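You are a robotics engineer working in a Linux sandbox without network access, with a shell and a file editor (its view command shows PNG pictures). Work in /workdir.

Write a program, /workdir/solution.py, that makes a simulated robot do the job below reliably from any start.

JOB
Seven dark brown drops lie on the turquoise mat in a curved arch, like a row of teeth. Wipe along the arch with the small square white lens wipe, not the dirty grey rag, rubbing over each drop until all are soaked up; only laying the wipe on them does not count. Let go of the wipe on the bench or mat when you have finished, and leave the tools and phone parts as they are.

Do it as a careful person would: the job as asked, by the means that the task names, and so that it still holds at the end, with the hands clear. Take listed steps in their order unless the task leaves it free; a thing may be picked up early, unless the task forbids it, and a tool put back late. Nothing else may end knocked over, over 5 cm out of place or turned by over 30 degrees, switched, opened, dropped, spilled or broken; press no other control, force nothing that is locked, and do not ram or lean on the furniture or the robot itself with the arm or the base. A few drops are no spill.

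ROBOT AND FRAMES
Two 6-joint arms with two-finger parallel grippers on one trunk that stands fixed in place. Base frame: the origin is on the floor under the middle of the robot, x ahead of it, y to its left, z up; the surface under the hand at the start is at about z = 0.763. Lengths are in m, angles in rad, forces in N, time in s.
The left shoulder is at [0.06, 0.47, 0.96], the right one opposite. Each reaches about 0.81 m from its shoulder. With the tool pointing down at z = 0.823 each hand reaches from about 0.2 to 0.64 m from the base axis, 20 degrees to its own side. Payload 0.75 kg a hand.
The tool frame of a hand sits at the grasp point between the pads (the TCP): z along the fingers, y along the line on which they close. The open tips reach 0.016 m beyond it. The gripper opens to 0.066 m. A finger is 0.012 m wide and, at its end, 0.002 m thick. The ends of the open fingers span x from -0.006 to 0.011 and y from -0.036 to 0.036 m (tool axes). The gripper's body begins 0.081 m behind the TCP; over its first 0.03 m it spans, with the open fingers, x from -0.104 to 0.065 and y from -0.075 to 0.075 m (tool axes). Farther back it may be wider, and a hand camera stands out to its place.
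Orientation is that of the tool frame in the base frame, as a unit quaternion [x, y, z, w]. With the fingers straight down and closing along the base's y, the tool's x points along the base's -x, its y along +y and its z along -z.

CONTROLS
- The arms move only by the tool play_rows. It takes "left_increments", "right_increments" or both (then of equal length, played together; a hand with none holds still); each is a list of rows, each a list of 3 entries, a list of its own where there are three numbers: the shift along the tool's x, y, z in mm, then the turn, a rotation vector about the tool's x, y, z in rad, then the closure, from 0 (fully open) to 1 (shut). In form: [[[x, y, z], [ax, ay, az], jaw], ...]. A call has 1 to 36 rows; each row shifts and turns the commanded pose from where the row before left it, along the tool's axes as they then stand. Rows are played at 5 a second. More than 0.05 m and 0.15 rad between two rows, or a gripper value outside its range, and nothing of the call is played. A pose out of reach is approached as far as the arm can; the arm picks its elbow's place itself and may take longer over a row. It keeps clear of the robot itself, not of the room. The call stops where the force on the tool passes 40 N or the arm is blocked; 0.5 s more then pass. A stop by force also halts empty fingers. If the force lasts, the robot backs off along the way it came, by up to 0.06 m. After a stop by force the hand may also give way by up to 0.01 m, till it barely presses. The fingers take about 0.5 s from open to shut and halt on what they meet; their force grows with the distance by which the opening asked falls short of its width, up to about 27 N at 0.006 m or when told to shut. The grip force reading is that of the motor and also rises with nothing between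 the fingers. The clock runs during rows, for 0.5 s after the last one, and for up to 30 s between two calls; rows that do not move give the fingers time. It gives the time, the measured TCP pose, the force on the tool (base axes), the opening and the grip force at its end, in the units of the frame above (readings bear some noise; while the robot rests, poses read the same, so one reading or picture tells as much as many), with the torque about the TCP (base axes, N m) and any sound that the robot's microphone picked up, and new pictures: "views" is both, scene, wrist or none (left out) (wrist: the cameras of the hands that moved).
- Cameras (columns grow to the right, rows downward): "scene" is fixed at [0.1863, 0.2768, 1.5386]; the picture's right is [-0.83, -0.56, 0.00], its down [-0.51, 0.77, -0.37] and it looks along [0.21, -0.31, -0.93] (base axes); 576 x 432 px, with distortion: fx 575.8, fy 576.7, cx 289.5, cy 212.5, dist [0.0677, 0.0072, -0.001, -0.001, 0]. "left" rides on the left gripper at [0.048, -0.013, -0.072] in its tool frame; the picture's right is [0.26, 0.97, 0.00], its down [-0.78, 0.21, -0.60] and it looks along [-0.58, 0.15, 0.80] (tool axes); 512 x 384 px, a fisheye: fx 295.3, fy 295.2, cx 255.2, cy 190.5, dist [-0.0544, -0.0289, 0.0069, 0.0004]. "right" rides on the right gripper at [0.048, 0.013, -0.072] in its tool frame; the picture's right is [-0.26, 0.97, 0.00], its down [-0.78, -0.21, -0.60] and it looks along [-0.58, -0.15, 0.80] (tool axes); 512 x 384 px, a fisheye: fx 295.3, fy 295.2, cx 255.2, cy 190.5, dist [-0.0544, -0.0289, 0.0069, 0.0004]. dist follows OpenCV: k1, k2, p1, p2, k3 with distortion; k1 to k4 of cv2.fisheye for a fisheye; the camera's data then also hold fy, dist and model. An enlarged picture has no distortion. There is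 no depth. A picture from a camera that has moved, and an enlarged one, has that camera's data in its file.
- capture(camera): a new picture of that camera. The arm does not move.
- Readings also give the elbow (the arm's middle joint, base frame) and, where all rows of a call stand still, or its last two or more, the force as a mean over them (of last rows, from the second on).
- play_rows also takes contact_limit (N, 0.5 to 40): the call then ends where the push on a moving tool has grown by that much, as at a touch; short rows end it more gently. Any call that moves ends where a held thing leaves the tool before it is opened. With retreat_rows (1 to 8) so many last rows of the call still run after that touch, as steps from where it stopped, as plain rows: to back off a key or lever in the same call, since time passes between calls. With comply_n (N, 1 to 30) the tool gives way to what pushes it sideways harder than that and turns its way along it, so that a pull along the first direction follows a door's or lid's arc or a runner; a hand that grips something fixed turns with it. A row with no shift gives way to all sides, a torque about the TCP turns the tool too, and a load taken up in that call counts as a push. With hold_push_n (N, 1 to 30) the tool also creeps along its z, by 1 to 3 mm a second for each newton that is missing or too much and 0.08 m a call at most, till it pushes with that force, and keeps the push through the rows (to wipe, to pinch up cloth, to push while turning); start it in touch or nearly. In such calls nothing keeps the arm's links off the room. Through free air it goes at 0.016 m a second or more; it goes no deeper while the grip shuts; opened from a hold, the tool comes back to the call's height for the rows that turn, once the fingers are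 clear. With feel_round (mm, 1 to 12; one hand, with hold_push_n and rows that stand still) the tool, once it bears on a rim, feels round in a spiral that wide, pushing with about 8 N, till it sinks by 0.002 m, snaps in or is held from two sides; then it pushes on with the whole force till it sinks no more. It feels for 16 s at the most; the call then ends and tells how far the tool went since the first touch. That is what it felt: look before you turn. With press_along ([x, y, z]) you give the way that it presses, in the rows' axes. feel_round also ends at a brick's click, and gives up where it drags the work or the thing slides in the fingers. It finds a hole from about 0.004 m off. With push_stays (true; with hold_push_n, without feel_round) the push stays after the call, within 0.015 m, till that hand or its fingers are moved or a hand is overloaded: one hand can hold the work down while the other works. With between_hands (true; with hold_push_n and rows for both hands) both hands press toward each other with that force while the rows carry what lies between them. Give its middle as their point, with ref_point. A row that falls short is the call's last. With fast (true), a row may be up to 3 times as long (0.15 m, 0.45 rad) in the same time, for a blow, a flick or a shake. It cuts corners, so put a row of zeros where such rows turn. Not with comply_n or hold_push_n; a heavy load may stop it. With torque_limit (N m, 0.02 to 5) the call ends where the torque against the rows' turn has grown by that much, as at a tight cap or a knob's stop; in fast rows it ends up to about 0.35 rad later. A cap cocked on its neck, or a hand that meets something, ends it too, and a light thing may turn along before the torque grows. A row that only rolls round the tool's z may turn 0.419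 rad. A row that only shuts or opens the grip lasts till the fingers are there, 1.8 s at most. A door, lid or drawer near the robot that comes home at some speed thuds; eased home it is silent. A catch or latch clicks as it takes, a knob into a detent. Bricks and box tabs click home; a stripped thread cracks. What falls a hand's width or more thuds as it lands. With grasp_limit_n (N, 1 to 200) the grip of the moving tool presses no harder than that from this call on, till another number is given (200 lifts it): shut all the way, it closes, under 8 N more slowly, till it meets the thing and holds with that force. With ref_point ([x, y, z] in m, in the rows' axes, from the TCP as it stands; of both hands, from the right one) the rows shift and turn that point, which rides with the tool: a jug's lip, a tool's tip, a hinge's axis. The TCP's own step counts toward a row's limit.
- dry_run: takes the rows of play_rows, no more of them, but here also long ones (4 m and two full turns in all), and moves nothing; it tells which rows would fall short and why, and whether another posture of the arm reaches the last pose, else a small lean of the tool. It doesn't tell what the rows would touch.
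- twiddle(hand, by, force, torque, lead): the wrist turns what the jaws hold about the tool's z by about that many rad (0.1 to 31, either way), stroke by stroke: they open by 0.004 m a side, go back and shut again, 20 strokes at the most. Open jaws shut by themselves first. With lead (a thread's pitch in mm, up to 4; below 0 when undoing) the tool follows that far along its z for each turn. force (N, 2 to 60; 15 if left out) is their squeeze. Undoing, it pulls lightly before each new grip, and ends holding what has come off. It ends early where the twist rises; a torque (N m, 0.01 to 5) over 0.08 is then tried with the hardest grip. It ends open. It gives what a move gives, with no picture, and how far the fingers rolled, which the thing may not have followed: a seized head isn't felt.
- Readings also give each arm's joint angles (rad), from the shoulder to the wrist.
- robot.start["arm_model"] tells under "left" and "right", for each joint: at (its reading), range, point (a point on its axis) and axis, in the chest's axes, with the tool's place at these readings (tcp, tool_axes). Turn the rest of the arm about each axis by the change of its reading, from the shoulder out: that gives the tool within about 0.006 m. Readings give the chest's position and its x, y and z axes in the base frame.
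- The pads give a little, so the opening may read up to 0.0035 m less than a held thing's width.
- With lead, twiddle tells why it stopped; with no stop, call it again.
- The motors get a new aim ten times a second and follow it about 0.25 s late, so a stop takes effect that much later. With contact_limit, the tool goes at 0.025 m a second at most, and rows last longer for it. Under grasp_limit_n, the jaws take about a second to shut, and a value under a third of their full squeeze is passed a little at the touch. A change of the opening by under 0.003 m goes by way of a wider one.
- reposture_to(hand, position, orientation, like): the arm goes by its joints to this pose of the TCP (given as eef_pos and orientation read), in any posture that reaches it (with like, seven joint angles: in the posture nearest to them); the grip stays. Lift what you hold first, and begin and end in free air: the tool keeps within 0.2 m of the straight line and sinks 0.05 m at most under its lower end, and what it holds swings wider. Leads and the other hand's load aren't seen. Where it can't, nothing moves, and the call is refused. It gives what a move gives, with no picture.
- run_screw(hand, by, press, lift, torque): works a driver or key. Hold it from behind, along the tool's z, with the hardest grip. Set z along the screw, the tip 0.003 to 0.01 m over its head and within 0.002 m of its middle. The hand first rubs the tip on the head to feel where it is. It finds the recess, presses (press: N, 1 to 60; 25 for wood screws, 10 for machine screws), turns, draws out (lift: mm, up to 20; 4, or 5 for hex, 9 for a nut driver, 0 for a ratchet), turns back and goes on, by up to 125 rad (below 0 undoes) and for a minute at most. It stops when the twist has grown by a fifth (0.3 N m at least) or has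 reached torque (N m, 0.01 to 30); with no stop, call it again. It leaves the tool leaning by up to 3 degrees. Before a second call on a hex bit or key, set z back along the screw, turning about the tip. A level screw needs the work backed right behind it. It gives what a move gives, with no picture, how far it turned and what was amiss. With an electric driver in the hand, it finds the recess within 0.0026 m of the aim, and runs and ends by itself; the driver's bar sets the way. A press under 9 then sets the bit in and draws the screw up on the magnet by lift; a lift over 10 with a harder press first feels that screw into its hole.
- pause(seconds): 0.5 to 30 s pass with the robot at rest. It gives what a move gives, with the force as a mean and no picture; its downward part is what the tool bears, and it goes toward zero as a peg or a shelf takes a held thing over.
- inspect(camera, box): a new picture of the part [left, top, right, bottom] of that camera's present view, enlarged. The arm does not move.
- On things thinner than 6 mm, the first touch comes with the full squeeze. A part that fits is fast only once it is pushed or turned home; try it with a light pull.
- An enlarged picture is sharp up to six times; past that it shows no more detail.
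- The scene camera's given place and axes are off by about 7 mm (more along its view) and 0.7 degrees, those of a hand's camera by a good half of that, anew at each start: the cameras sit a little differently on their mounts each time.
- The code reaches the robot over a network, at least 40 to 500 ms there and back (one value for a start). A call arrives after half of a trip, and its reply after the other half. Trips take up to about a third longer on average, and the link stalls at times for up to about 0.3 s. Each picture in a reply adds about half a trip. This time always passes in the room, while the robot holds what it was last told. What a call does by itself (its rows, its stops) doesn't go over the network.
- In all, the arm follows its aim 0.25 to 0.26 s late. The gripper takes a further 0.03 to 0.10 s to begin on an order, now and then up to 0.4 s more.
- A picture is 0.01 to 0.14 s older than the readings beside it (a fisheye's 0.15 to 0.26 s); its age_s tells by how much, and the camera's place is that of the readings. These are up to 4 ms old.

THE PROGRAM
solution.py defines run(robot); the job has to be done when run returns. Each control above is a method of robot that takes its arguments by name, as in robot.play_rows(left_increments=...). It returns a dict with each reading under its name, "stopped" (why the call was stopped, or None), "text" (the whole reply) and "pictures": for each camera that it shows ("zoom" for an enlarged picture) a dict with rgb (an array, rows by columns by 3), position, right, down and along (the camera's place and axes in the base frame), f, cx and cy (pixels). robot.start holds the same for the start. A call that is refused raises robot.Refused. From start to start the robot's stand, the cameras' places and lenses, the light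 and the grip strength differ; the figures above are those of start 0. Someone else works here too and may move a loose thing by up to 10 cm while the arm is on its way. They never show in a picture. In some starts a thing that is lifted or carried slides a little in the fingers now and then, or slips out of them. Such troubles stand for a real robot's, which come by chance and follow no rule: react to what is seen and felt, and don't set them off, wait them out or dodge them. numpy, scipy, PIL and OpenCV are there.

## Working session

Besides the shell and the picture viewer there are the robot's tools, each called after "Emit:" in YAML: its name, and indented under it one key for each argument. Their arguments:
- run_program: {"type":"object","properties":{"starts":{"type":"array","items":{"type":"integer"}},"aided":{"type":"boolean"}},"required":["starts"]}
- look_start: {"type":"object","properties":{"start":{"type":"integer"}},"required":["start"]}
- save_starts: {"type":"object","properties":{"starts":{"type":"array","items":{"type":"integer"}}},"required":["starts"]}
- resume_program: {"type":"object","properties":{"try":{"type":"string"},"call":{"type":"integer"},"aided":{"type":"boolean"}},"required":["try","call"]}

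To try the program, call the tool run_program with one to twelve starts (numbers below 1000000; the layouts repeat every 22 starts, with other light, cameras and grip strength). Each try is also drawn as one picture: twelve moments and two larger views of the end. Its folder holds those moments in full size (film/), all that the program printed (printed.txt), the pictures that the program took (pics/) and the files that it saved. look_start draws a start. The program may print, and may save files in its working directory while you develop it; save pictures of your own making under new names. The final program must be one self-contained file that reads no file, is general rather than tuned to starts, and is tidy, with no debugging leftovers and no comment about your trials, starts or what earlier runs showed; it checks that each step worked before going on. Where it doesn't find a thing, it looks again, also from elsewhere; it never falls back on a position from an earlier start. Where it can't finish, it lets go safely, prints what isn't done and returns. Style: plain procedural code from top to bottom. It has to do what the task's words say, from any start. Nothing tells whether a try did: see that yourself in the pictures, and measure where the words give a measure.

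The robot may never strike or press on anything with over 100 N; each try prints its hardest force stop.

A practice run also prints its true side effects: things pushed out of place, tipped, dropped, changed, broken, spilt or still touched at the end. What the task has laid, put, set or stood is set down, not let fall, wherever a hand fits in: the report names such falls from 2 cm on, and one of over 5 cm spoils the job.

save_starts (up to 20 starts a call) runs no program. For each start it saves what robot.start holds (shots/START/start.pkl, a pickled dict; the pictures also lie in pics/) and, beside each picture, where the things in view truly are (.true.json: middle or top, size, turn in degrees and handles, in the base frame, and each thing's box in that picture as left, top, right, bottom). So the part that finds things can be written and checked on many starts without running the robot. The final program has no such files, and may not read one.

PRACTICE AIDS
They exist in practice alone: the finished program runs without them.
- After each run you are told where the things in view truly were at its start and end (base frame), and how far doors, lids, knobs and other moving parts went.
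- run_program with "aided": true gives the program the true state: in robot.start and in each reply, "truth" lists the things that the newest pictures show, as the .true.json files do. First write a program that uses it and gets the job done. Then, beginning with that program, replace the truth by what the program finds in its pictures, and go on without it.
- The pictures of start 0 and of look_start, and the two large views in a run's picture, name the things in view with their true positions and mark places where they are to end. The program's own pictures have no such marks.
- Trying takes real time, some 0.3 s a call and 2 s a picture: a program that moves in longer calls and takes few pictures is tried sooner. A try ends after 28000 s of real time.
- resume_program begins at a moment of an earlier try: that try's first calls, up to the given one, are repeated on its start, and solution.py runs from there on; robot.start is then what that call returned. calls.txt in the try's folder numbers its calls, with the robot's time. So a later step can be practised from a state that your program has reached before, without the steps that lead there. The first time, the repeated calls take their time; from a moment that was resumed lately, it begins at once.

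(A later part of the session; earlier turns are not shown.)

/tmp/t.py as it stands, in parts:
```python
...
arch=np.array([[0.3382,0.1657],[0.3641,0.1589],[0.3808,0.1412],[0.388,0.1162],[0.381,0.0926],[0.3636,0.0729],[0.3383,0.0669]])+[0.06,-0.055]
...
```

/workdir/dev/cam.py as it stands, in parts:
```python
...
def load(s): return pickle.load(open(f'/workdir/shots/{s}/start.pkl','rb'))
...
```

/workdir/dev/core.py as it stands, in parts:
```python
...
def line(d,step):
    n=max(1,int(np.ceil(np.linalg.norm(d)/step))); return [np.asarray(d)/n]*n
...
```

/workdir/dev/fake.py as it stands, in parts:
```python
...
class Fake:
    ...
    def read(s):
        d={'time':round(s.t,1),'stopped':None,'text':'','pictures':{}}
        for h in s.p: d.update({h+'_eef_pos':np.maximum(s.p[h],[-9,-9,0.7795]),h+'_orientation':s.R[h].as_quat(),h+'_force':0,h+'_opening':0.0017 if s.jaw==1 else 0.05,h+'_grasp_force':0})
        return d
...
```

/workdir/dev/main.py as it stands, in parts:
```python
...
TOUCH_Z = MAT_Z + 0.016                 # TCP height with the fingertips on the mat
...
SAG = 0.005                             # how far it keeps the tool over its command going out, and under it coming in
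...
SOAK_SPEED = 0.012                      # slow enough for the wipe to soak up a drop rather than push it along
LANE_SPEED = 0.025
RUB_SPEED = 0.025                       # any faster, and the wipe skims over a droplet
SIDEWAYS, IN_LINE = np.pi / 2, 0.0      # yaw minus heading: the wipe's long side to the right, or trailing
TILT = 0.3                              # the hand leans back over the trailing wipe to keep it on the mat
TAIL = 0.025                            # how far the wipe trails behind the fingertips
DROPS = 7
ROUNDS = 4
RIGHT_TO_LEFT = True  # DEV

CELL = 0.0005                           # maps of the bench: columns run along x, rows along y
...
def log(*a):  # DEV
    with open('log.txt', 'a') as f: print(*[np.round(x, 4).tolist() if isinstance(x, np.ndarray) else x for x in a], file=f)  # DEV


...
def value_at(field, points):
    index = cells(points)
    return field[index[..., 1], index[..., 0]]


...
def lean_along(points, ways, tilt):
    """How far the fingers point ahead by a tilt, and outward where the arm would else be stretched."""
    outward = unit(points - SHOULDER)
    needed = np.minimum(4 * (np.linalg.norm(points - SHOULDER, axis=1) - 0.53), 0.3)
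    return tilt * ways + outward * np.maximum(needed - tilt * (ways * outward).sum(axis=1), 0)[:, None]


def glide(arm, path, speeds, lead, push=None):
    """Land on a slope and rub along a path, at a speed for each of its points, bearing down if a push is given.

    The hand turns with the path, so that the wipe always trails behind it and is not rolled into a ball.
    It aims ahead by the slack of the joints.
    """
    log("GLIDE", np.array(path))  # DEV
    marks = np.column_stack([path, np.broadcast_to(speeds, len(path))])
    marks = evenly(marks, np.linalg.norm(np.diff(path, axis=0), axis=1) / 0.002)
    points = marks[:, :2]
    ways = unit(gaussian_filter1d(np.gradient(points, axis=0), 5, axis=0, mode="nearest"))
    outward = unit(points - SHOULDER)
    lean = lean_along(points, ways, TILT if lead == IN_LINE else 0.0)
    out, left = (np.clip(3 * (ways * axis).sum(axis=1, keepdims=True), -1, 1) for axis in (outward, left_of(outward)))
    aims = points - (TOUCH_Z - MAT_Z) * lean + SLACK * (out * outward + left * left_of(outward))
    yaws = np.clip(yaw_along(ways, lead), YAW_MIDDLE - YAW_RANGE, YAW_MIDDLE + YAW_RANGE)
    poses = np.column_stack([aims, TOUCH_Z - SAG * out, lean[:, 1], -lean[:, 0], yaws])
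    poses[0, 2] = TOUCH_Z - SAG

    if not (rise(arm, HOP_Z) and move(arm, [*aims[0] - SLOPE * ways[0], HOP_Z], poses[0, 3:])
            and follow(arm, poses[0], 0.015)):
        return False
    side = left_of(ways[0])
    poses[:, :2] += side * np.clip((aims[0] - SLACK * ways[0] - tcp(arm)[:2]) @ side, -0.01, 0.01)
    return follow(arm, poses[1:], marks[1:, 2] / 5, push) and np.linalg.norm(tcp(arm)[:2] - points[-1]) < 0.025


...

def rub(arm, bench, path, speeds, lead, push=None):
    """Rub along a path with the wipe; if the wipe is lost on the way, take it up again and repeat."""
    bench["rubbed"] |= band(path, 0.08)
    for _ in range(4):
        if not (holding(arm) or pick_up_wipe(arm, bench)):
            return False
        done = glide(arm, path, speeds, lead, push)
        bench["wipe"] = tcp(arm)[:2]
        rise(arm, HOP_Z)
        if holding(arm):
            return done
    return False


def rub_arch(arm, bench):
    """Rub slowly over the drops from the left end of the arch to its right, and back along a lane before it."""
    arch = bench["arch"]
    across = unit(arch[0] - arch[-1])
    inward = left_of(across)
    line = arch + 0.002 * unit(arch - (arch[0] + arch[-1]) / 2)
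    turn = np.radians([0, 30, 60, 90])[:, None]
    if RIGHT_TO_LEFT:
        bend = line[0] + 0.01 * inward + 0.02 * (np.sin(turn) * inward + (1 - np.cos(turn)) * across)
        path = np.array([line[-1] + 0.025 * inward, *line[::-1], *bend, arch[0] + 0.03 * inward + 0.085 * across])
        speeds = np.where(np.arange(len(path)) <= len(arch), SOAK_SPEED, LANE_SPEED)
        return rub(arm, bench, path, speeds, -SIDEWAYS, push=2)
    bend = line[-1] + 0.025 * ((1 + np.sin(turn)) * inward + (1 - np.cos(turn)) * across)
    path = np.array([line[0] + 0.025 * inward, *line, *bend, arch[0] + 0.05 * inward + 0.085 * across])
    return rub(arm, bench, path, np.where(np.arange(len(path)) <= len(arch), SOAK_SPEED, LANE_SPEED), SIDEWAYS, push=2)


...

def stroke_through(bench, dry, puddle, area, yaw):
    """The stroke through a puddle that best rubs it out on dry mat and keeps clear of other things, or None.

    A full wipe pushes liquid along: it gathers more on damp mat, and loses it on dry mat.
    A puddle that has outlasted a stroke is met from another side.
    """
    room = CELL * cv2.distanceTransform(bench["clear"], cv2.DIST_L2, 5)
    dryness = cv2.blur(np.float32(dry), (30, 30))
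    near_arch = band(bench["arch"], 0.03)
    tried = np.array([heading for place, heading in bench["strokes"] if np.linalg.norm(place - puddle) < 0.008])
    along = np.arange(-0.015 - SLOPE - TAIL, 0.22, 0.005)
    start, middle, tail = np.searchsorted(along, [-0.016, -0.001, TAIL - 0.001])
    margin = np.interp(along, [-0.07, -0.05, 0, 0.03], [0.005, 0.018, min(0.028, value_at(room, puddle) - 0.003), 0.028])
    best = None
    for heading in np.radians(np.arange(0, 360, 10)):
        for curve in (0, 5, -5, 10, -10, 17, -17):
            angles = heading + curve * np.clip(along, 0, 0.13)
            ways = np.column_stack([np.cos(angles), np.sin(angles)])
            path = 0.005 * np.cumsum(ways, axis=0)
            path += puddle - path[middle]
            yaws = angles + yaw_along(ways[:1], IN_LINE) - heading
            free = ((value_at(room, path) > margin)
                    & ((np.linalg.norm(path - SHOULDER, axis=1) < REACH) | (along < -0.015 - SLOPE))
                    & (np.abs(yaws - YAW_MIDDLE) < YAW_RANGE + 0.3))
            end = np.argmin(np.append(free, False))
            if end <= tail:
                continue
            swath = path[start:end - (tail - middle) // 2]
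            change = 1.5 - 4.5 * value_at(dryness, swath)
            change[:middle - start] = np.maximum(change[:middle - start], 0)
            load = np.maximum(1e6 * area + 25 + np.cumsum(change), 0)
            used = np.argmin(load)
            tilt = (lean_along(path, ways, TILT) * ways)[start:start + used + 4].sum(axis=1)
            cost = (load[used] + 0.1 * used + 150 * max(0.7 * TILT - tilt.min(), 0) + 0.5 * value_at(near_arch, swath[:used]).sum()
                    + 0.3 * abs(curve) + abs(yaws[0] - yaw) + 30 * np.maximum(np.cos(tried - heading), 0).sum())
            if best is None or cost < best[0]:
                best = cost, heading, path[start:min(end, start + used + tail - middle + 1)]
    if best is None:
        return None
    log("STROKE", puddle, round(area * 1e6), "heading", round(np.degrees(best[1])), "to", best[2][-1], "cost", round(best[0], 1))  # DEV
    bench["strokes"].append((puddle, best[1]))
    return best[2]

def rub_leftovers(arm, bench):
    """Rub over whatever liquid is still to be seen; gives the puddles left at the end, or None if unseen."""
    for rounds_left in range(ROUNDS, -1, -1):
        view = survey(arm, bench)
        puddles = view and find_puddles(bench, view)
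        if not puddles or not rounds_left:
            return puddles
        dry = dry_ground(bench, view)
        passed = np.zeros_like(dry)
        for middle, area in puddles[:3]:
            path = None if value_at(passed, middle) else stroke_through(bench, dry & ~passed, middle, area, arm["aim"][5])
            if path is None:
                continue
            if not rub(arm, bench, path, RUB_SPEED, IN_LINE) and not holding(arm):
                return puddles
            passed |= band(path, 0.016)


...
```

```bash
cd /workdir; cat dev/var.py; cat dev/sum.py; cat dev/ov.py; ls; ls runs 2>/dev/null | tail
```

```text
"""var.py 'stmt using v' start...: solution.py = main.py with a per-start statement at the head of run()"""
import sys,pickle,numpy as np
s=open('/workdir/dev/main.py').read()
if len(sys.argv)>1:
    T=[np.round(pickle.load(open('/workdir/shots/%s/start.pkl'%k,'rb'))['left_eef_pos'],4).tolist() for k in sys.argv[2:]]
    s=s.replace('def run(robot):\n','def run(robot):\n    v = int(np.argmin(np.linalg.norm(np.array(%s) - robot.start["left_eef_pos"], axis=1))); log("variant", v)\n    globals().update(%s)\n'%(T,sys.argv[1]))
open('/workdir/solution.py','w').write(s)
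import sys,re,glob
for d in sorted(glob.glob('/workdir/runs/%s_*'%sys.argv[1]),key=lambda d:int(d.split('start')[1])):
    L=open(d+'/log.txt').read().splitlines()
    print(d.split('/')[-1],[l for l in L if l.startswith('variant')],'pinches',sum(l.startswith('PINCH') for l in L),'areas',[int(l.split()[2]) for l in L if l.startswith('SURVEY')],[l for l in L if l.startswith(('lying','put','arch r'))])
    S=[l for l in L if l.startswith('SURVEY')]
    if S: print('     ',S[-1][:230])
    for l in L:
        if 'stopped' in l or 'REACH' in l: print('     ',l[:150])
"""rectified, contrast-enhanced surveys with the glides that led to them: ov.py RUN [first last]"""
import sys,glob,json,re,ast,numpy as np,cv2
sys.path.insert(0,'/workdir/dev')
import main as M
from PIL import Image,ImageDraw
def lp(f):
    j=json.load(open(f[:-4]+'.json')); p={k:(np.array(v) if isinstance(v,list) else v) for k,v in j.items()}
    p['rgb']=np.array(Image.open(f).convert('RGB')); return p
T=[]
for arg in sys.argv[1:]:
  d,*sel=arg.split(':'); d='/workdir/runs/'+d
  L=open(d+'/log.txt').read().splitlines()
  shift=np.array(ast.literal_eval(re.search(r'shift (\[.*?\])',[l for l in L if l.startswith('seen')][0]).group(1)))
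  arch=np.array(ast.literal_eval([l for l in L if l.startswith('arch [')][0][5:]))+shift
  fs=sorted(glob.glob(d+'/pics/*zoom.png'),key=lambda f:int(f.split('/')[-1].split('_')[0]))
  S=[[]]
  for l in L:
    if l.startswith('ZOOM'): S.append([])
    if l.startswith('GLIDE'): S[-1].append(np.array(ast.literal_eval(l[6:])))
  S=S[:-1][-len(fs):] or [[]]*len(fs); fs=fs[-len(S):]
  c=arch.mean(0)-[0.03,-0.012]; res=0.0005; W,H=520,320
  gy,gx=np.meshgrid(c[1]+res*(W/2-np.arange(W)),c[0]+res*(H/2-np.arange(H)))
  px=lambda p:((c[1]-p[1])/res+W/2,(c[0]-p[0])/res+H/2)
  for k in (eval('list(range(len(fs)))[%s]'%':'.join(sel)) if sel else range(len(fs))):
    p=lp(fs[k]); uv=M.project(p,np.dstack([gx,gy])-shift).astype(np.float32)
    im=cv2.remap(p['rgb'].astype(np.float32),uv[...,0],uv[...,1],cv2.INTER_LINEAR)
    R,G,B=im.transpose(2,0,1); mat=((G>1.5*R)&(B>1.5*R)&(B>0.95*G)&(G>60))
    yy,xx=np.mgrid[:H,:W]/500.; X=np.stack([xx**i*yy**j for i in range(4) for j in range(4-i)],-1); w=mat.copy()
    for _ in range(8):
        bg=X@np.linalg.lstsq(X[w],im[w],rcond=None)[0]; w=mat&(B>0.985*bg[...,2])&(B<1.06*bg[...,2])
    r=(im/np.maximum(bg,1)).astype(np.float32); rs=cv2.GaussianBlur(r,(0,0),0.7)
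    pud=((r[...,2]<0.6)&(G>1.02*B)&(G>R)&(r[...,1]>0.17)).astype(np.uint8); pud[:15]=0; pud[:,:15]=0; out=[]
    for q in cv2.findContours(cv2.morphologyEx(pud,cv2.MORPH_CLOSE,np.ones((5,5))),cv2.RETR_EXTERNAL,cv2.CHAIN_APPROX_NONE)[0]:
        m=cv2.drawContours(np.zeros_like(pud),[cv2.convexHull(q)],-1,1,-1)>0
        if m.sum()>6:
            pos=np.array([gx[m].mean(),gy[m].mean()])
            if pos[0]<arch[:,0].max()+0.022 and pos[1]>arch[-1,1]-0.075 and np.median(r[m&(pud>0)][:,0])<0.85: out.append((m.sum()*0.25,m.sum()*0.25*-np.log(np.percentile(r[m&(pud>0)][:,1],25)),np.linalg.norm(arch-pos,axis=1).min()))
    print('   ',[round(o[0]) for o in out])
    txt='%s/%d n %d area %d aOD %d near sites %d'%(d[-11:],k,len(out),sum(o[0] for o in out),sum(o[1] for o in out),sum(o[1] for o in out if o[2]<0.015)); print(txt)
    I=Image.fromarray(np.clip(210+(rs-1)*700,0,255).astype(np.uint8)); D=ImageDraw.Draw(I)
    for q in arch: x,y=px(q); D.ellipse([x-14,y-14,x+14,y+14],outline=(0,160,0))
    for i,s in enumerate(S[k]): D.line([px(q) for q in s],fill=(0,0,255)); D.text(px(s[-1]),str(i),fill=(255,0,0))
    D.rectangle([0,H-14,330,H],fill='white'); D.text((4,H-13),txt,fill=(200,0,0)); T.append(I)
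n=min(3,len(T)); O=Image.new('RGB',(W*n,H*((len(T)+n-1)//n)))
for k,t in enumerate(T): O.paste(t,(W*(k%n),H*(k//n)))
O.save('/tmp/o.png')
dev
pics
runs
shots
solution.py
start0
038_start13
038_start4
039_start10
039_start13
039_start2
039_start3
040_start10
040_start13
040_start2
040_start3
```

```bash
cd /workdir; cat /tmp/hang.py; ls runs/040_start13 runs/040_start13/pics runs/040_start13/film; cat dev/build.py; nproc
```

```text
import sys,glob,json,re,ast,numpy as np,cv2
sys.path.insert(0,'/workdir/dev')
import main as M
from PIL import Image,ImageDraw
def lp(f):
    j=json.load(open(f[:-4]+'.json')); p={k:(np.array(v) if isinstance(v,list) else v) for k,v in j.items()}
    p['rgb']=np.array(Image.open(f).convert('RGB')); return p
rows=[]
for d in sys.argv[1:]:
    d='/workdir/runs/'+d
    L=open(d+'/log.txt').read().splitlines()
    shift=np.array(ast.literal_eval(re.search(r'shift (\[.*?\])',[l for l in L if l.startswith('seen')][0]).group(1)))
    arch=np.array(ast.literal_eval([l for l in L if l.startswith('arch [')][0][5:]))
    fs=sorted(glob.glob(d+'/pics/*zoom.png'),key=lambda f:int(f.split('/')[-1].split('_')[0]))[1:7]
    T=[]
    for f in fs:
        p=lp(f); w=np.array([*(arch[0]+[-0.01,0.115]),0.82]); r=w-p['position']; x,y,z=(r@p[a] for a in('right','down','along'))
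        u,v=p['cx']+p['f']*x/z,p['cy']+p['f']*y/z
        T.append(np.array(Image.fromarray(p['rgb']).crop((int(u-70),int(v-70),int(u+70),int(v+70))).resize((240,240),Image.LANCZOS)))
    T+= [np.zeros_like(T[0])]*(6-len(T)); I=Image.fromarray(np.hstack(T)); ImageDraw.Draw(I).text((3,3),d[-11:],fill=(255,255,0)); rows.append(np.array(I))
Image.fromarray(np.vstack(rows)).save('/tmp/a.png')
runs/040_start13:
calls.txt
film
film.png
log.txt
pics
printed.txt
solution.py

runs/040_start13/film:
00_0s.png
01_16s.png
02_34s.png
03_55s.png
04_76s.png
05_103s.png
06_123s.png
07_151s.png
08_177s.png
09_219s.png
10_270s.png
11_290s.png

runs/040_start13/pics:
000_left.json
000_left.png
000_right.json
000_right.png
000_scene.json
000_scene.png
003_scene.json
003_scene.png
004_zoom.json
004_zoom.png
009_left.json
009_left.png
015_left.json
015_left.png
025_zoom.json
025_zoom.png
040_zoom.json
040_zoom.png
065_zoom.json
065_zoom.png
090_zoom.json
090_zoom.png
108_zoom.json
108_zoom.png
128_zoom.json
128_zoom.png
138_left.json
138_left.png
142_scene.json
142_scene.png
"""build.py EXP RUN: solution.py = main.py without run() + bench data of an earlier run + experiment"""
import sys,re,glob,json,ast,base64,numpy as np,cv2
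from PIL import Image
sys.path.insert(0,'/workdir/dev'); import main as M
def lp(f):
    j=json.load(open(f[:-4]+'.json')); p={k:(np.array(v) if isinstance(v,list) else v) for k,v in j.items()}
    p['rgb']=np.array(Image.open(f).convert('RGB')); return p
s=open('/workdir/dev/main.py').read(); s=s[:s.index('def run(robot)')]
d='/workdir/runs/'+sys.argv[2]; L=open(d+'/log.txt').read().splitlines()
shift=re.search(r'shift (\[.*?\])',[l for l in L if l.startswith('seen')][0]).group(1)
arch=[l for l in L if l.startswith('arch [')][0][5:]
S=np.array(ast.literal_eval(shift)); A=np.array(ast.literal_eval(arch))
b=M.map_bench(M.top_view(lp(d+'/pics/003_scene.png'),S),A+S,S); cv2.imwrite('/tmp/clear.png',b['clear']*255)
png=base64.b64encode(cv2.imencode('.png',b['clear'],[cv2.IMWRITE_PNG_BILEVEL,1])[1]).decode()
s+='''
def resumed(robot, jaw=1.0, yaw=0.0):
    import base64
    log("arch", np.array(%s)); log("seen shift", np.array(%s))
    arm = new_arm(robot, "left"); arm["jaw"] = jaw; shift = np.array(%s); arch = np.array(%s) + shift
    robot.start["pictures"] = robot.capture(camera="scene")["pictures"]
    clear = cv2.imdecode(np.frombuffer(base64.b64decode("%s"), np.uint8), 0) > 0
    return arm, map_bench({"mat": clear, "pale": clear & False}, arch, shift)
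'''%(arch,shift,shift,arch,png)
open('/workdir/solution.py','w').write(s+open('/workdir/dev/'+sys.argv[1]).read())
2
```

```bash
cd /workdir; grep -v '^GLIDE' runs/040_start2/log.txt | cut -c1-190 | sed -n 30,110p
```

```text
hidden 17.749999999999996 t 62.5
SURVEY area 884 [(295, 0.432, 0.131), (194, 0.37, 0.155), (138, 0.371, 0.222), (131, 0.444, 0.11), (109, 0.419, 0.152), (17, 0.352, 0.169)]
STROKE [0.4319, 0.1313] 295 heading 320 to [0.3255, 0.0116] cost 259.8
    7  t 65.6 [0.4024, 0.1635, 0.8359] [-2.0, -5.0, -2.0] [-0.19, -0.23, -0.71] F [-11.5, 9.6, 1.9] open 0.0015   
    5  t 67.3 [0.4235, 0.1438, 0.783] [-1.0, -4.0, -9.0] [-0.19, -0.23, -0.71] F [-15.6, 14.0, 14.5] open 0.0015   
    11  t 70.3 [0.4501, 0.0978, 0.7841] [-4.0, -5.0, -10.0] [-0.29, -0.07, -1.33] F [-16.7, 16.6, 11.7] open 0.0015   
    36  t 78.2 [0.3257, 0.0162, 0.7848] [-8.0, -3.0, -1.0] [-0.14, 0.25, -2.91] F [-0.3, 4.9, 3.8] open 0.0015   
    4  t 79.7 [0.3166, 0.0216, 0.8134] [1.0, -9.0, 21.0] [-0.14, 0.25, -2.91] F [-2.2, 2.2, -8.8] open 0.0015   
    2  t 80.9 [0.3192, 0.0121, 0.8322] [-1.0, -8.0, 17.0] [-0.14, 0.25, -2.91] F [-4.2, 5.6, -6.6] open 0.0015   
STROKE [0.3699, 0.1549] 194 heading 190 to [0.4094, -0.0088] cost 146.6
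    8  t 83.3 [0.4096, 0.1659, 0.8238] [-1.0, -2.0, 10.0] [-0.05, 0.29, -2.96] F [17.1, -12.9, -5.7] open 0.0015   
    5  t 85.0 [0.3867, 0.1608, 0.7839] [-8.0, -3.0, -10.0] [-0.05, 0.29, -2.96] F [11.1, -5.1, 14.7] open 0.0015   
    14  t 88.5 [0.3537, 0.1347, 0.7843] [-18.0, -10.0, -9.0] [-0.25, 0.17, -2.18] F [14.9, 3.5, 14.0] open 0.0015   
    36  t 96.5 [0.4138, -0.0092, 0.7829] [0.0, -1.0, -9.0] [-0.21, -0.22, -0.76] F [-17.9, 20.9, 10.8] open 0.0015   
    5  t 98.2 [0.4115, -0.0004, 0.8074] [2.0, -10.0, 27.0] [-0.21, -0.22, -0.76] F [-2.9, 2.0, -9.1] open 0.0016   
    2  t 99.4 [0.4196, -0.0131, 0.8374] [-3.0, -7.0, 12.0] [-0.21, -0.22, -0.76] F [-9.9, 14.3, -2.7] open 0.0016   
STROKE [0.3706, 0.2219] 138 heading 190 to [0.4101, 0.0581] cost 89.3
    17  t 103.6 [0.4086, 0.2294, 0.8224] [0.0, -0.0, 12.0] [-0.05, 0.29, -2.96] F [15.5, -9.5, -7.6] open 0.0016   
    5  t 105.4 [0.3875, 0.2252, 0.7836] [-8.0, -1.0, -10.0] [-0.05, 0.29, -2.96] F [8.1, -1.4, 14.7] open 0.0016   
    14  t 108.9 [0.3524, 0.2056, 0.784] [-17.0, -12.0, -8.0] [-0.25, 0.17, -2.17] F [13.4, 9.7, 18.8] open 0.0016   
    36  t 112.4 [0.3373, 0.148, 0.7835] [76.0, -91.0, -9.0] [-0.21, -0.22, -0.76] F [-0.7, 2.7, 2.5] open 0.0018 stopped in row 15 (left hand): the force on the tool passed   ['stopped in ro
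    4  t 114.0 [0.3321, 0.153, 0.8206] [5.0, -5.0, 13.0] [-0.27, -0.13, -1.17] F [-2.5, 2.1, -10.5] open 0.0015   
    10  t 116.7 [0.381, 0.2714, 0.8571] [-0.0, 3.0, -3.0] [-0.7, 0.0, 0.0] F [-4.2, 1.5, 2.7] open 0.0015   
ZOOM
hidden 12.75 t 116.7
SURVEY area 519 [(202, 0.444, 0.11), (175, 0.373, 0.153), (55, 0.34, 0.172), (48, 0.439, 0.133), (27, 0.451, 0.087), (12, 0.368, 0.214)]
STROKE [0.4441, 0.1101] 202 heading 310 to [0.3235, 0.011] cost 161.7
    8  t 119.9 [0.4165, 0.1431, 0.8366] [-1.0, -2.0, -3.0] [-0.23, -0.19, -0.88] F [-12.4, 10.7, 0.7] open 0.0015   
    5  t 121.7 [0.4365, 0.1187, 0.7835] [-2.0, -1.0, -9.0] [-0.23, -0.19, -0.88] F [-15.4, 15.7, 11.7] open 0.0015   
    9  t 124.2 [0.455, 0.0799, 0.7842] [-2.0, -2.0, -10.0] [-0.29, -0.06, -1.39] F [-18.1, 17.5, 12.0] open 0.0015   
    36  t 132.2 [0.3308, 0.0167, 0.7846] [-15.0, -2.0, -1.0] [-0.13, 0.23, -3.08] F [17.7, -16.0, 1.3] open 0.0015   
    4  t 133.7 [0.3143, 0.0212, 0.8161] [1.0, -6.0, 18.0] [-0.13, 0.23, -3.08] F [2.5, -5.7, -8.5] open 0.0015   
STROKE [0.3732, 0.1528] 175 heading 280 to [0.325, -0.0265] cost 131.9
    13  t 137.1 [0.3621, 0.1894, 0.8268] [3.0, 2.0, 7.0] [-0.3, -0.05, -1.4] F [12.2, -10.0, -5.7] open 0.0015   
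    5  t 138.8 [0.3705, 0.1644, 0.7841] [-1.0, -3.0, -10.0] [-0.3, -0.05, -1.4] F [-14.3, 17.3, 19.1] open 0.0015   
    6  t 140.8 [0.3792, 0.1379, 0.7844] [-6.0, -5.0, -10.0] [-0.3, -0.03, -1.48] F [-12.4, 17.3, 14.7] open 0.0015   
    36  t 148.7 [0.334, -0.0279, 0.785] [-11.0, -5.0, -11.0] [-0.27, 0.14, -2.05] F [-10.0, 23.1, 8.6] open 0.0015   
    5  t 150.5 [0.3216, -0.026, 0.814] [1.0, -7.0, 20.0] [-0.27, 0.14, -2.05] F [-1.6, 2.7, -8.3] open 0.0015   
STROKE [0.34, 0.172] 55 heading 240 to [0.4143, -0.0048] cost 21.9
    10  t 153.3 [0.3629, 0.2061, 0.827] [1.0, -0.0, 7.0] [-0.26, 0.15, -2.09] F [12.9, -9.2, -5.8] open 0.0015   
    5  t 155.0 [0.354, 0.1793, 0.7845] [-5.0, 0.0, -10.0] [-0.26, 0.15, -2.09] F [2.7, 2.2, 11.2] open 0.0015   
    10  t 157.8 [0.3401, 0.1451, 0.7842] [-15.0, -5.0, -10.0] [-0.29, 0.06, -1.76] F [12.8, 4.4, 13.4] open 0.0015   
    36  t 165.7 [0.4118, -0.0033, 0.783] [2.0, 0.0, -9.0] [-0.21, -0.21, -0.79] F [-15.5, 19.8, 7.2] open 0.0019   
    5  t 167.5 [0.4086, 0.0027, 0.8136] [5.0, -6.0, 20.0] [-0.21, -0.21, -0.79] F [-0.4, 0.8, -9.1] open 0.0013   
    11  t 170.4 [0.3795, 0.2738, 0.8474] [1.0, 0.0, 7.0] [-0.7, 0.0, 0.0] F [12.6, -3.0, -7.0] open 0.0013   
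ZOOM
hidden 10.0 t 170.4
SURVEY area 481 [(146, 0.372, 0.154), (121, 0.443, 0.109), (81, 0.437, 0.132), (52, 0.454, 0.089), (33, 0.351, 0.169), (28, 0.468, 0.06), (13, 0.368, 0.214), (8, 0.331, 0.094)]
STROKE [0.3724, 0.1538] 146 heading 310 to [0.3243, -0.0414] cost 111.5
    8  t 173.9 [0.3432, 0.1884, 0.8376] [1.0, -3.0, -4.0] [-0.23, -0.19, -0.88] F [-9.5, 10.6, 0.4] open 0.0013   
    5  t 175.6 [0.3635, 0.1643, 0.7832] [0.0, -2.0, -9.0] [-0.23, -0.19, -0.88] F [-12.4, 13.0, 14.7] open 0.0013   
    12  t 178.8 [0.3892, 0.1109, 0.7845] [-1.0, -2.0, -10.0] [-0.29, -0.07, -1.32] F [-13.7, 13.7, 8.7] open 0.0013   
    36  t 186.7 [0.3348, -0.0407, 0.7854] [-12.0, -7.0, -11.0] [-0.28, 0.15, -2.17] F [-5.8, 18.1, 9.8] open 0.0013   
    5  t 188.5 [0.3216, -0.0397, 0.8105] [1.0, -8.0, 24.0] [-0.28, 0.15, -2.17] F [-2.0, 2.5, -9.1] open 0.0013   
    2  t 189.6 [0.323, -0.0484, 0.8307] [0.0, -8.0, 18.0] [-0.28, 0.15, -2.17] F [-4.4, 6.8, -7.2] open 0.0013   
STROKE [0.443, 0.1087] 121 heading 90 to [0.4038, 0.2252] cost 125.6
    29  t 196.4 [0.4395, 0.0739, 0.8255] [1.0, -2.0, 9.0] [0.13, -0.17, 1.57] F [8.3, -9.3, -2.1] open 0.0013   
    5  t 198.1 [0.4389, 0.0978, 0.78] [1.0, 4.0, -6.0] [0.13, -0.17, 1.57] F [7.8, -13.8, 10.1] open 0.0018   
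    30  t 204.9 [0.4054, 0.229, 0.7818] [1.0, 3.0, 2.0] [0.25, 0.17, 1.9] F [15.4, -14.2, -1.4] open 0.0018   
    4  t 206.4 [0.4, 0.2358, 0.8206] [6.0, -4.0, 13.0] [0.25, 0.17, 1.9] F [-2.2, 1.6, -9.4] open 0.0016   
    16  t 210.3 [0.3807, 0.2738, 0.8496] [-0.0, 0.0, 4.0] [-0.7, 0.0, 0.0] F [12.4, -3.4, -7.1] open 0.0015   
ZOOM
hidden 0.0 t 210.3
SURVEY area 314 [(55, 0.438, 0.132), (54, 0.379, 0.126), (53, 0.373, 0.15), (33, 0.454, 0.089), (30, 0.351, 0.17), (29, 0.444, 0.112), (28, 0.468, 0.06), (12, 0.368, 0.214), (12, 0.416, 0.18
STROKE [0.438, 0.1322] 55 heading 250 to [0.3234, 0.0117] cost 46.5
    15  t 214.7 [0.4547, 0.1717, 0.8375] [1.0, -3.0, -3.0] [-0.28, 0.1, -1.92] F [-16.1, 10.2, 1.4] open 0.0014   
    5  t 216.5 [0.4481, 0.1448, 0.7847] [-2.0, -5.0, -11.0] [-0.28, 0.1, -1.92] F [-17.3, 15.1, 14.7] open 0.0014   
    1  t 217.4 [0.4488, 0.1434, 0.7849] [-5.0, -8.0, -11.0] [-0.28, 0.1, -1.93] F [-14.5, 17.2, 15.1] open 0.0014   
    36  t 225.3 [0.3297, 0.0159, 0.785] [-9.0, -6.0, -7.0] [-0.16, 0.25, -2.57] F [-2.6, 10.0, 7.5] open 0.0014   
    4  t 226.9 [0.3178, 0.0179, 0.8147] [3.0, -8.0, 19.0] [-0.16, 0.25, -2.57] F [-2.5, 2.0, -9.7] open 0.0014   
STROKE [0.3795, 0.126] 54 heading 200 to [0.4134, -0.0064] cost 9.0
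    7  t 229.1 [0.4121, 0.1469, 0.8227] [3.0, -4.0, 11.0] [-0.1, 0.28, -2.78] F [-6.3, 4.1, -6.2] open 0.0014   
    5  t 230.9 [0.3925, 0.133, 0.7842] [-5.0, -0.0, -10.0] [-0.1, 0.28, -2.78] F [9.9, -4.8, 12.0] open 0.0014   
    6  t 233.0 [0.3787, 0.1319, 0.7845] [-11.0, -7.0, -2.0] [-0.15, 0.26, -2.62] F [19.2, -9.4, 2.8] open 0.0015   
    36  t 241.0 [0.4162, -0.003, 0.7824] [3.0, -1.0, -8.0] [-0.17, -0.25, -0.58] F [-14.9, 18.9, 7.2] open 0.0014   
    5  t 242.7 [0.4148, 0.0042, 0.8103] [5.0, -8.0, 24.0] [-0.17, -0.25, -0.58] F [-1.0, 1.4, -9.2] open 0.0014   
    2  t 243.9 [0.421, -0.0042, 0.8334] [3.0, -8.0, 16.0] [-0.17, -0.25, -0.58] F [-6.4, 8.9, -5.8] open 0.0014   
STROKE [0.3734, 0.1501] 53 heading 100 to [0.4415, 0.2159] cost 45.0
    18  t 248.3 [0.3794, 0.1122, 0.8215] [3.0, -1.0, 13.0] [0.3, 0.05, 1.74] F [12.4, -17.2, -6.1] open 0.0014   
    5  t 250.1 [0.3759, 0.1362, 0.7814] [1.0, 5.0, -7.0] [0.3, 0.05, 1.74] F [8.4, -14.1, 10.4] open 0.0016   
    28  t 256.4 [0.4446, 0.2164, 0.7817] [5.0, 2.0, -8.0] [-0.02, -0.3, -0.08] F [-16.5, 6.3, 10.9] open 0.0013   
```

```bash
cd /workdir; cp dev/main.py dev/main_v7.py; python - <<'E'
s=open('dev/main.py').read()
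def rep(a,b):
    global s
    assert s.count(a)==1,(a,s.count(a)); s=s.replace(a,b)
rep('''TILT = 0.3                              # the hand leans back over the trailing wipe to keep it on the mat
''','''STYLES = [(0.0, 0.0), (0.25, 0.003), (0.0, 0.012), (0.25, 0.014)]    # lean back, and lift of the fingertips
''')
rep('ROUNDS = 4\nRIGHT_TO_LEFT = True  # DEV\n','ROUNDS = 8\n')
rep('''    if RIGHT_TO_LEFT:
        bend = line[0] + 0.01 * inward + 0.02 * (np.sin(turn) * inward + (1 - np.cos(turn)) * across)
        path = np.array([line[-1] + 0.025 * inward, *line[::-1], *bend, arch[0] + 0.03 * inward + 0.085 * across])
        speeds = np.where(np.arange(len(path)) <= len(arch), SOAK_SPEED, LANE_SPEED)
        return rub(arm, bench, path, speeds, -SIDEWAYS, push=2)
''','')
rep('def glide(arm, path, speeds, lead, push=None):','def glide(arm, path, speeds, lead, tilt=0.0, lift=0.0, push=None):')
rep('lean = lean_along(points, ways, TILT if lead == IN_LINE else 0.0)','lean = lean_along(points, ways, tilt)')
rep('TOUCH_Z - SAG * out, lean','TOUCH_Z + lift - SAG * out, lean')
rep('poses[0, 2] = TOUCH_Z - SAG\n','poses[0, 2] = TOUCH_Z + lift - SAG\n')
rep('def rub(arm, bench, path, speeds, lead, push=None):','def rub(arm, bench, path, *manner, push=None):')
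rep('''        done = glide(arm, path, speeds, lead, push)
''','''        done = glide(arm, path, *manner, push=push)
        arm["robot"].capture(camera="left"); log("HANDPIC")  # DEV
''')
rep('def stroke_through(bench, dry, puddle, area, yaw):','def stroke_through(bench, dry, puddle, area, yaw, tilt):')
rep('for curve in (0, 5, -5, 10, -10, 17, -17):','for curve in (0, 4, -4, 8, -8, 12, -12):')
rep('''            tilt = (lean_along(path, ways, TILT) * ways)[start:start + used + 4].sum(axis=1)
            cost = (load[used] + 0.1 * used + 150 * max(0.7 * TILT - tilt.min(), 0) + 0.5''','''            leans = (lean_along(path, ways, tilt) * ways)[start:start + used + 4].sum(axis=1)
            cost = (load[used] + 0.1 * used + 150 * max(0.7 * tilt - leans.min(), 0) + 0.5''')
rep('+ 0.3 * abs(curve)','+ 0.6 * abs(curve)')
rep('''            path = None if value_at(passed, middle) else stroke_through(bench, dry & ~passed, middle, area, arm["aim"][5])
''','''            tilt, lift = STYLES[len(bench["strokes"]) % len(STYLES)]
            path = None if value_at(passed, middle) else stroke_through(bench, dry & ~passed, middle, area, arm["aim"][5], tilt)
''')
rep('''            if not rub(arm, bench, path, RUB_SPEED, IN_LINE) and''','''            log("STYLE", tilt, lift)  # DEV
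            if not rub(arm, bench, path, RUB_SPEED, IN_LINE, tilt, lift) and''')
open('dev/main.py','w').write(s)
E
cat /tmp/t.py | head -30; python dev/var.py; python /tmp/t.py 2>&1 | tail -5
```

```text
import sys; sys.path.insert(0,'/workdir/dev')
import fake, main as M, numpy as np, time
r=fake.Fake(0); arm=M.new_arm(r,'left'); v=M.top_view(r.start['pictures']['scene'])
arch=np.array([[0.3382,0.1657],[0.3641,0.1589],[0.3808,0.1412],[0.388,0.1162],[0.381,0.0926],[0.3636,0.0729],[0.3383,0.0669]])+[0.06,-0.055]
b=M.map_bench(v,arch,np.zeros(2)); arm['jaw']=1.0; M.move(arm,[0.39,0.19,0.82]); b['before']=v
M.survey=lambda a,b:v; M.ROUNDS=1; M.hand_view=lambda a:v
t=time.time(); print(M.rub_arch(arm,b),r.t); print(M.rub_leftovers(arm,b) is None,r.t,r.mx,time.time()-t); print(M.put_down_wipe(arm,b),r.t)
    return rub(arm, bench, path, np.where(np.arange(len(path)) <= len(arch), SOAK_SPEED, LANE_SPEED), SIDEWAYS, push=2)
  File "/workdir/dev/main.py", line 406, in rub
    arm["robot"].capture(camera="left"); log("HANDPIC")  # DEV
    ^^^^^^^^^^^^^^^^^^^^
AttributeError: 'Fake' object has no attribute 'capture'
```

```bash
cd /workdir; sed -i 's/^r=fake.Fake(0);/r=fake.Fake(0); r.capture=lambda **k:None;/' /tmp/t.py; python /tmp/t.py 2>&1 | tail -5; rm -f log.txt
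```

```text
True 38.599999999999994
False 84.6 0.13549929023282895 0.23031997680664062
True 100.20000000000002
```

Emit:
run_program:
  starts: [40,41,44,45]

```text
start 40: the program ran to its end; ended at 454 s after 201 calls; force stops 0; side effects: none; picture: runs/041_start40/film.png
truly, at the start (base frame, m): lens wipe middle [0.39, 0.24, 0.764], its own corners [[0.365, 0.292, 0.767], [0.343, 0.206, 0.763], [0.415, 0.189, 0.764], [0.436, 0.274, 0.766]], 100% lying open; steel spatula middle [0.358, -0.054, 0.765], turned 54.0 degrees; black tweezers arm middle [0.396, -0.049, 0.767], turned to 3.0 degrees (shut 3.0, open 0.0); black tweezers middle [0.403, -0.045, 0.764], turned 29.0 degrees; glue syringe plunger middle [0.417, -0.058, 0.766], slid to 0.0 (shut 0.0, open 0.019); glue syringe middle [0.449, -0.039, 0.766], turned -150.0 degrees; glue crumb middle [0.347, -0.119, 0.764], turned -90.0 degrees; steel spudger middle [0.442, -0.08, 0.766], turned 23.0 degrees; flux syringe plunger middle [0.387, -0.14, 0.766], slid to 0.0 (shut 0.0, open 0.019); flux syringe middle [0.424, -0.129, 0.766], turned -164.0 degrees; tape scrap middle [0.49, -0.014, 0.763], turned -90.0 degrees; contact strip middle [0.338, 0.429, 0.76], turned -90.0 degrees; contact strip middle [0.344, 0.427, 0.76], turned -90.0 degrees; steel tweezers arm middle [0.413, -0.158, 0.767], turned to 3.0 degrees (shut 3.0, open 0.0); steel tweezers middle [0.419, -0.156, 0.764], turned 16.0 degrees; tape wad middle [0.341, 0.442, 0.761], turned -90.0 degrees
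truly, at the end (base frame, m): lens wipe middle [0.379, 0.157, 0.765], its own corners [[0.382, 0.151, 0.764], [0.382, 0.157, 0.767], [0.383, 0.154, 0.764], [0.378, 0.145, 0.763]], 5% lying open; laminator lid middle [0.436, 0.602, 0.861], turned to -0.0 degrees (shut 0.0, open 100.0); contact strip middle [0.344, 0.427, 0.76], turned -90.0 degrees; tape wad middle [0.341, 0.442, 0.761], turned -90.0 degrees; contact strip middle [0.338, 0.429, 0.76], turned -90.0 degrees; new screen middle [0.443, 0.38, 0.769], turned -178.0 degrees; open phone frame middle [0.435, 0.378, 0.765], turned 179.0 degrees; backlight panel middle [0.427, 0.375, 0.761], turned -177.0 degrees; film tab middle [0.397, 0.336, 0.76], turned -90.0 degrees; vacuum laminator middle [0.435, 0.602, 0.806], turned -90.0 degrees; side key middle [0.447, 0.287, 0.766], turned -90.0 degrees; charging port flex middle [0.484, 0.266, 0.766], turned -118.0 degrees; okay key middle [0.562, 0.386, 0.774], slid to -0.0 (shut 0.0, open 0.001); frame clip middle [0.491, 0.277, 0.765], turned -90.0 degrees; keypad phone middle [0.561, 0.374, 0.767], turned -94.0 degrees; toothbrush head middle [0.473, 0.244, 0.769], turned -43.0 degrees
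truly, parts that move: black tweezers arm turns from 3 (shut) to 0 (open) degrees: 3 at the start, 3 to 3 on the way, 3 at the end; glue syringe plunger slides from 0 (shut) to 19 (open) mm: 0 at the start, 0 to 0 on the way, 0 at the end; flux syringe plunger slides from 0 (shut) to 19 (open) mm: 0 at the start, 0 to 0 on the way, 0 at the end; steel tweezers arm turns from 3 (shut) to 0 (open) degrees: 3 at the start, 3 to 3 on the way, 3 at the end; laminator power switch turns from -12 (shut) to 12 (open) degrees: -12 at the start, -12 to -12 on the way, -12 at the end; laminator lid turns from 0 (shut) to 100 (open) degrees: -0 at the start, -0 to -0 on the way, -0 at the end; laminator start button slides from 0 (shut) to 2 (open) mm: -0 at the start, -0 to -0 on the way, -0 at the end; spray pump slides from 0 (shut) to 6 (open) mm: -0 at the start, -0 to -0 on the way, -0 at the end
Not done: 2 droplet(s), 31 mm2 in all, are left on the mat.
Not done: the wipe was let go, but is not seen lying on the mat.

start 41: the program ran to its end; ended at 453 s after 192 calls; force stops 0; side effects: none; picture: runs/041_start41/film.png
truly, at the start (base frame, m): lens wipe middle [0.39, 0.24, 0.764], its own corners [[0.365, 0.292, 0.767], [0.343, 0.206, 0.763], [0.415, 0.189, 0.764], [0.436, 0.274, 0.766]], 100% lying open; steel spatula middle [0.358, -0.054, 0.765], turned 54.0 degrees; black tweezers arm middle [0.396, -0.049, 0.767], turned to 3.0 degrees (shut 3.0, open 0.0); black tweezers middle [0.403, -0.045, 0.764], turned 29.0 degrees; glue crumb middle [0.347, -0.119, 0.764], turned -90.0 degrees; glue syringe plunger middle [0.417, -0.058, 0.766], slid to 0.0 (shut 0.0, open 0.019); glue syringe middle [0.449, -0.039, 0.766], turned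 -150.0 degrees; flux syringe plunger middle [0.387, -0.14, 0.766], slid to 0.0 (shut 0.0, open 0.019); steel spudger middle [0.442, -0.08, 0.766], turned 23.0 degrees; flux syringe middle [0.424, -0.129, 0.766], turned -164.0 degrees; data plug middle [0.341, -0.181, 0.768], turned 165.0 degrees; film tab middle [0.397, 0.336, 0.76], turned -90.0 degrees; steel tweezers arm middle [0.413, -0.158, 0.767], turned to 3.0 degrees (shut 3.0, open 0.0); steel tweezers middle [0.419, -0.156, 0.764], turned 16.0 degrees; new screen middle [0.443, 0.38, 0.769], turned -178.0 degrees; backlight panel middle [0.427, 0.375, 0.761], turned -177.0 degrees
truly, at the end (base frame, m): lens wipe middle [0.354, 0.204, 0.765], its own corners [[0.332, 0.21, 0.763], [0.355, 0.196, 0.764], [0.357, 0.195, 0.763], [0.341, 0.209, 0.763]], 8% lying open; laminator lid middle [0.436, 0.602, 0.861], turned to -0.0 degrees (shut 0.0, open 100.0); contact strip middle [0.344, 0.427, 0.76], turned -90.0 degrees; tape wad middle [0.341, 0.442, 0.761], turned -90.0 degrees; contact strip middle [0.338, 0.429, 0.76], turned -90.0 degrees; laminator power switch middle [0.297, 0.575, 0.809], turned to -12.0 degrees (shut -12.0, open 12.0); new screen middle [0.443, 0.38, 0.769], turned -178.0 degrees; open phone frame middle [0.435, 0.378, 0.765], turned 179.0 degrees; backlight panel middle [0.427, 0.375, 0.761], turned -177.0 degrees; film tab middle [0.397, 0.336, 0.76], turned -90.0 degrees; vacuum laminator middle [0.435, 0.602, 0.806], turned -90.0 degrees; side key middle [0.447, 0.287, 0.766], turned -90.0 degrees; foil scrap middle [0.532, 0.439, 0.76], turned -90.0 degrees; nine key middle [0.551, 0.411, 0.774], slid to -0.0 (shut 0.0, open 0.001); six key middle [0.551, 0.404, 0.774],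 slid to -0.0 (shut 0.0, open 0.001); three key middle [0.55, 0.397, 0.774], slid to -0.0 (shut 0.0, open 0.001)
truly, parts that move: black tweezers arm turns from 3 (shut) to 0 (open) degrees: 3 at the start, 3 to 3 on the way, 3 at the end; glue syringe plunger slides from 0 (shut) to 19 (open) mm: 0 at the start, 0 to 0 on the way, 0 at the end; flux syringe plunger slides from 0 (shut) to 19 (open) mm: 0 at the start, 0 to 0 on the way, 0 at the end; steel tweezers arm turns from 3 (shut) to 0 (open) degrees: 3 at the start, 3 to 3 on the way, 3 at the end; spray pump slides from 0 (shut) to 6 (open) mm: -0 at the start, -0 to -0 on the way, -0 at the end; laminator lid turns from 0 (shut) to 100 (open) degrees: -0 at the start, -0 to -0 on the way, -0 at the end; laminator power switch turns from -12 (shut) to 12 (open) degrees: -12 at the start, -12 to -12 on the way, -12 at the end; six key slides from 0 (shut) to 1 (open) mm: -0 at the start, -0 to -0 on the way, -0 at the end
Not done: 7 droplet(s), 188 mm2 in all, are left on the mat.

start 44: the program ran to its end; ended at 432 s after 229 calls; force stops 8, the hardest at 83 N; side effects: none; picture: runs/041_start44/film.png
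truly, at the start (base frame, m): lens wipe middle [0.39, 0.19, 0.764], its own corners [[0.365, 0.242, 0.767], [0.343, 0.157, 0.763], [0.415, 0.139, 0.764], [0.436, 0.224, 0.766]], 100% lying open; contact strip middle [0.338, 0.379, 0.76], turned -90.0 degrees; contact strip middle [0.343, 0.377, 0.76], turned -90.0 degrees; tape wad middle [0.341, 0.392, 0.761], turned -90.0 degrees; film tab middle [0.397, 0.286, 0.76], turned -90.0 degrees; new screen middle [0.442, 0.33, 0.769], turned -178.0 degrees; backlight panel middle [0.426, 0.325, 0.761], turned -177.0 degrees; open phone frame middle [0.435, 0.328, 0.765], turned 179.0 degrees; black tweezers arm middle [0.396, -0.099, 0.767], turned to 3.0 degrees (shut 3.0, open 0.0); steel spatula middle [0.358, -0.104, 0.765], turned 54.0 degrees; black tweezers middle [0.403, -0.095, 0.764], turned 29.0 degrees; glue syringe plunger middle [0.417, -0.107, 0.766], slid to 0.0 (shut 0.0, open 0.019); glue syringe middle [0.449, -0.089, 0.766], turned -150.0 degrees; laminator power switch middle [0.297, 0.525, 0.809], turned to -12.0 degrees (shut -12.0, open 12.0); tape scrap middle [0.49, -0.064, 0.763], turned -90.0 degrees; steel spudger middle [0.442, -0.13, 0.766], turned 23.0 degrees
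truly, at the end (base frame, m): lens wipe middle [0.383, 0.178, 0.765], its own corners [[0.38, 0.182, 0.763], [0.376, 0.174, 0.763], [0.382, 0.166, 0.763], [0.38, 0.182, 0.763]], 8% lying open; laminator lid middle [0.436, 0.552, 0.861], turned to -0.0 degrees (shut 0.0, open 100.0); tape wad middle [0.341, 0.392, 0.761], turned -90.0 degrees; contact strip middle [0.343, 0.377, 0.76], turned -90.0 degrees; contact strip middle [0.338, 0.379, 0.76], turned -90.0 degrees; vacuum laminator middle [0.435, 0.552, 0.806], turned -90.0 degrees; new screen middle [0.442, 0.33, 0.769], turned -178.0 degrees; open phone frame middle [0.435, 0.328, 0.765], turned 179.0 degrees; backlight panel middle [0.426, 0.325, 0.761], turned -177.0 degrees; film tab middle [0.397, 0.286, 0.76], turned -90.0 degrees; foil scrap middle [0.532, 0.389, 0.76], turned -90.0 degrees; plastic spacer middle [0.537, 0.399, 0.761], turned -90.0 degrees; hash key middle [0.552, 0.367, 0.774], slid to -0.0 (shut 0.0, open 0.001); nine key middle [0.551, 0.361, 0.774], slid to -0.0 (shut 0.0, open 0.001); six key middle [0.55, 0.354, 0.774], slid to -0.0 (shut 0.0, open 0.001); three key middle [0.55, 0.347, 0.774], slid to -0.0 (shut 0.0, open 0.001)
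truly, parts that move: black tweezers arm turns from 3 (shut) to 0 (open) degrees: 3 at the start, 3 to 3 on the way, 3 at the end; glue syringe plunger slides from 0 (shut) to 19 (open) mm: 0 at the start, 0 to 0 on the way, 0 at the end; laminator power switch turns from -12 (shut) to 12 (open) degrees: -12 at the start, -12 to -12 on the way, -12 at the end; laminator lid turns from 0 (shut) to 100 (open) degrees: -0 at the start, -0 to -0 on the way, -0 at the end; laminator start button slides from 0 (shut) to 2 (open) mm: -0 at the start, -0 to -0 on the way, -0 at the end; spray pump slides from 0 (shut) to 6 (open) mm: -0 at the start, -0 to -0 on the way, -0 at the end; okay key slides from 0 (shut) to 1 (open) mm: -0 at the start, -0 to -0 on the way, -0 at the end; hash key slides from 0 (shut) to 1 (open) mm: -0 at the start, -0 to -0 on the way, -0 at the end
Not done: 8 droplet(s), 412 mm2 in all, are left on the mat.

start 45: the program ran to its end; ended at 430 s after 186 calls; force stops 0; side effects: none; picture: runs/041_start45/film.png
truly, at the start (base frame, m): lens wipe middle [0.34, 0.24, 0.764], its own corners [[0.315, 0.292, 0.767], [0.293, 0.207, 0.763], [0.365, 0.189, 0.764], [0.386, 0.274, 0.766]], 100% lying open; steel spatula middle [0.308, -0.054, 0.765], turned 54.0 degrees; black tweezers arm middle [0.346, -0.049, 0.767], turned to 3.0 degrees (shut 3.0, open 0.0); black tweezers middle [0.353, -0.045, 0.764], turned 29.0 degrees; glue syringe plunger middle [0.367, -0.057, 0.766], slid to 0.0 (shut 0.0, open 0.019); glue syringe middle [0.399, -0.039, 0.766], turned -150.0 degrees; laminator lid middle [0.386, 0.602, 0.861], turned to -0.0 degrees (shut 0.0, open 100.0); glue crumb middle [0.297, -0.119, 0.764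], turned -90.0 degrees; steel spudger middle [0.392, -0.08, 0.766], turned 23.0 degrees; tape scrap middle [0.44, -0.014, 0.763], turned -90.0 degrees; flux syringe plunger middle [0.337, -0.14, 0.766], slid to 0.0 (shut 0.0, open 0.019); crumpled tape middle [0.469, 0.019, 0.773], turned -91.0 degrees; flux syringe middle [0.374, -0.129, 0.766], turned -164.0 degrees; memory card middle [0.461, 0.066, 0.763], turned -90.0 degrees; plastic disc middle [0.441, 0.12, 0.763], turned -90.0 degrees; spray pump middle [0.585, 0.427, 0.924], slid to -0.0 (shut 0.0, open 0.006)
truly, at the end (base frame, m): lens wipe middle [0.328, 0.227, 0.764], its own corners [[0.315, 0.234, 0.763], [0.33, 0.217, 0.763], [0.329, 0.22, 0.763], [0.315, 0.233, 0.763]], 8% lying open; laminator lid middle [0.386, 0.602, 0.861], turned to -0.0 degrees (shut 0.0, open 100.0); spray pump middle [0.585, 0.427, 0.924], slid to -0.0 (shut 0.0, open 0.006); new screen middle [0.392, 0.38, 0.769], turned -178.0 degrees; open phone frame middle [0.385, 0.378, 0.765], turned 179.0 degrees; backlight panel middle [0.376, 0.375, 0.761], turned -177.0 degrees; contact strip middle [0.293, 0.427, 0.76], turned -90.0 degrees; tape wad middle [0.291, 0.442, 0.761], turned -90.0 degrees; contact strip middle [0.288, 0.429, 0.76], turned -90.0 degrees; film tab middle [0.347, 0.336, 0.76], turned -90.0 degrees; vacuum laminator middle [0.385, 0.602, 0.806], turned -90.0 degrees; laminator power switch middle [0.247, 0.575, 0.809], turned to -12.0 degrees (shut -12.0, open 12.0); side key middle [0.397, 0.287, 0.766], turned -90.0 degrees; keypad phone middle [0.511, 0.374, 0.767], turned -94.0 degrees; alcohol spray bottle middle [0.585, 0.427, 0.835], turned -90.0 degrees; frame clip middle [0.441, 0.277, 0.765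], turned -90.0 degrees
truly, parts that move: black tweezers arm turns from 3 (shut) to 0 (open) degrees: 3 at the start, 3 to 3 on the way, 3 at the end; glue syringe plunger slides from 0 (shut) to 19 (open) mm: 0 at the start, 0 to 0 on the way, 0 at the end; laminator lid turns from 0 (shut) to 100 (open) degrees: -0 at the start, -0 to -0 on the way, -0 at the end; flux syringe plunger slides from 0 (shut) to 19 (open) mm: 0 at the start, 0 to 0 on the way, 0 at the end; spray pump slides from 0 (shut) to 6 (open) mm: -0 at the start, -0 to -0 on the way, -0 at the end; laminator power switch turns from -12 (shut) to 12 (open) degrees: -12 at the start, -12 to -12 on the way, -12 at the end; laminator start button slides from 0 (shut) to 2 (open) mm: -0 at the start, -0 to -0 on the way, -0 at the end; steel tweezers arm turns from 3 (shut) to 0 (open) degrees: 3 at the start, 3 to 3 on the way, 3 at the end
Not done: 4 droplet(s), 51 mm2 in all, are left on the mat.
```

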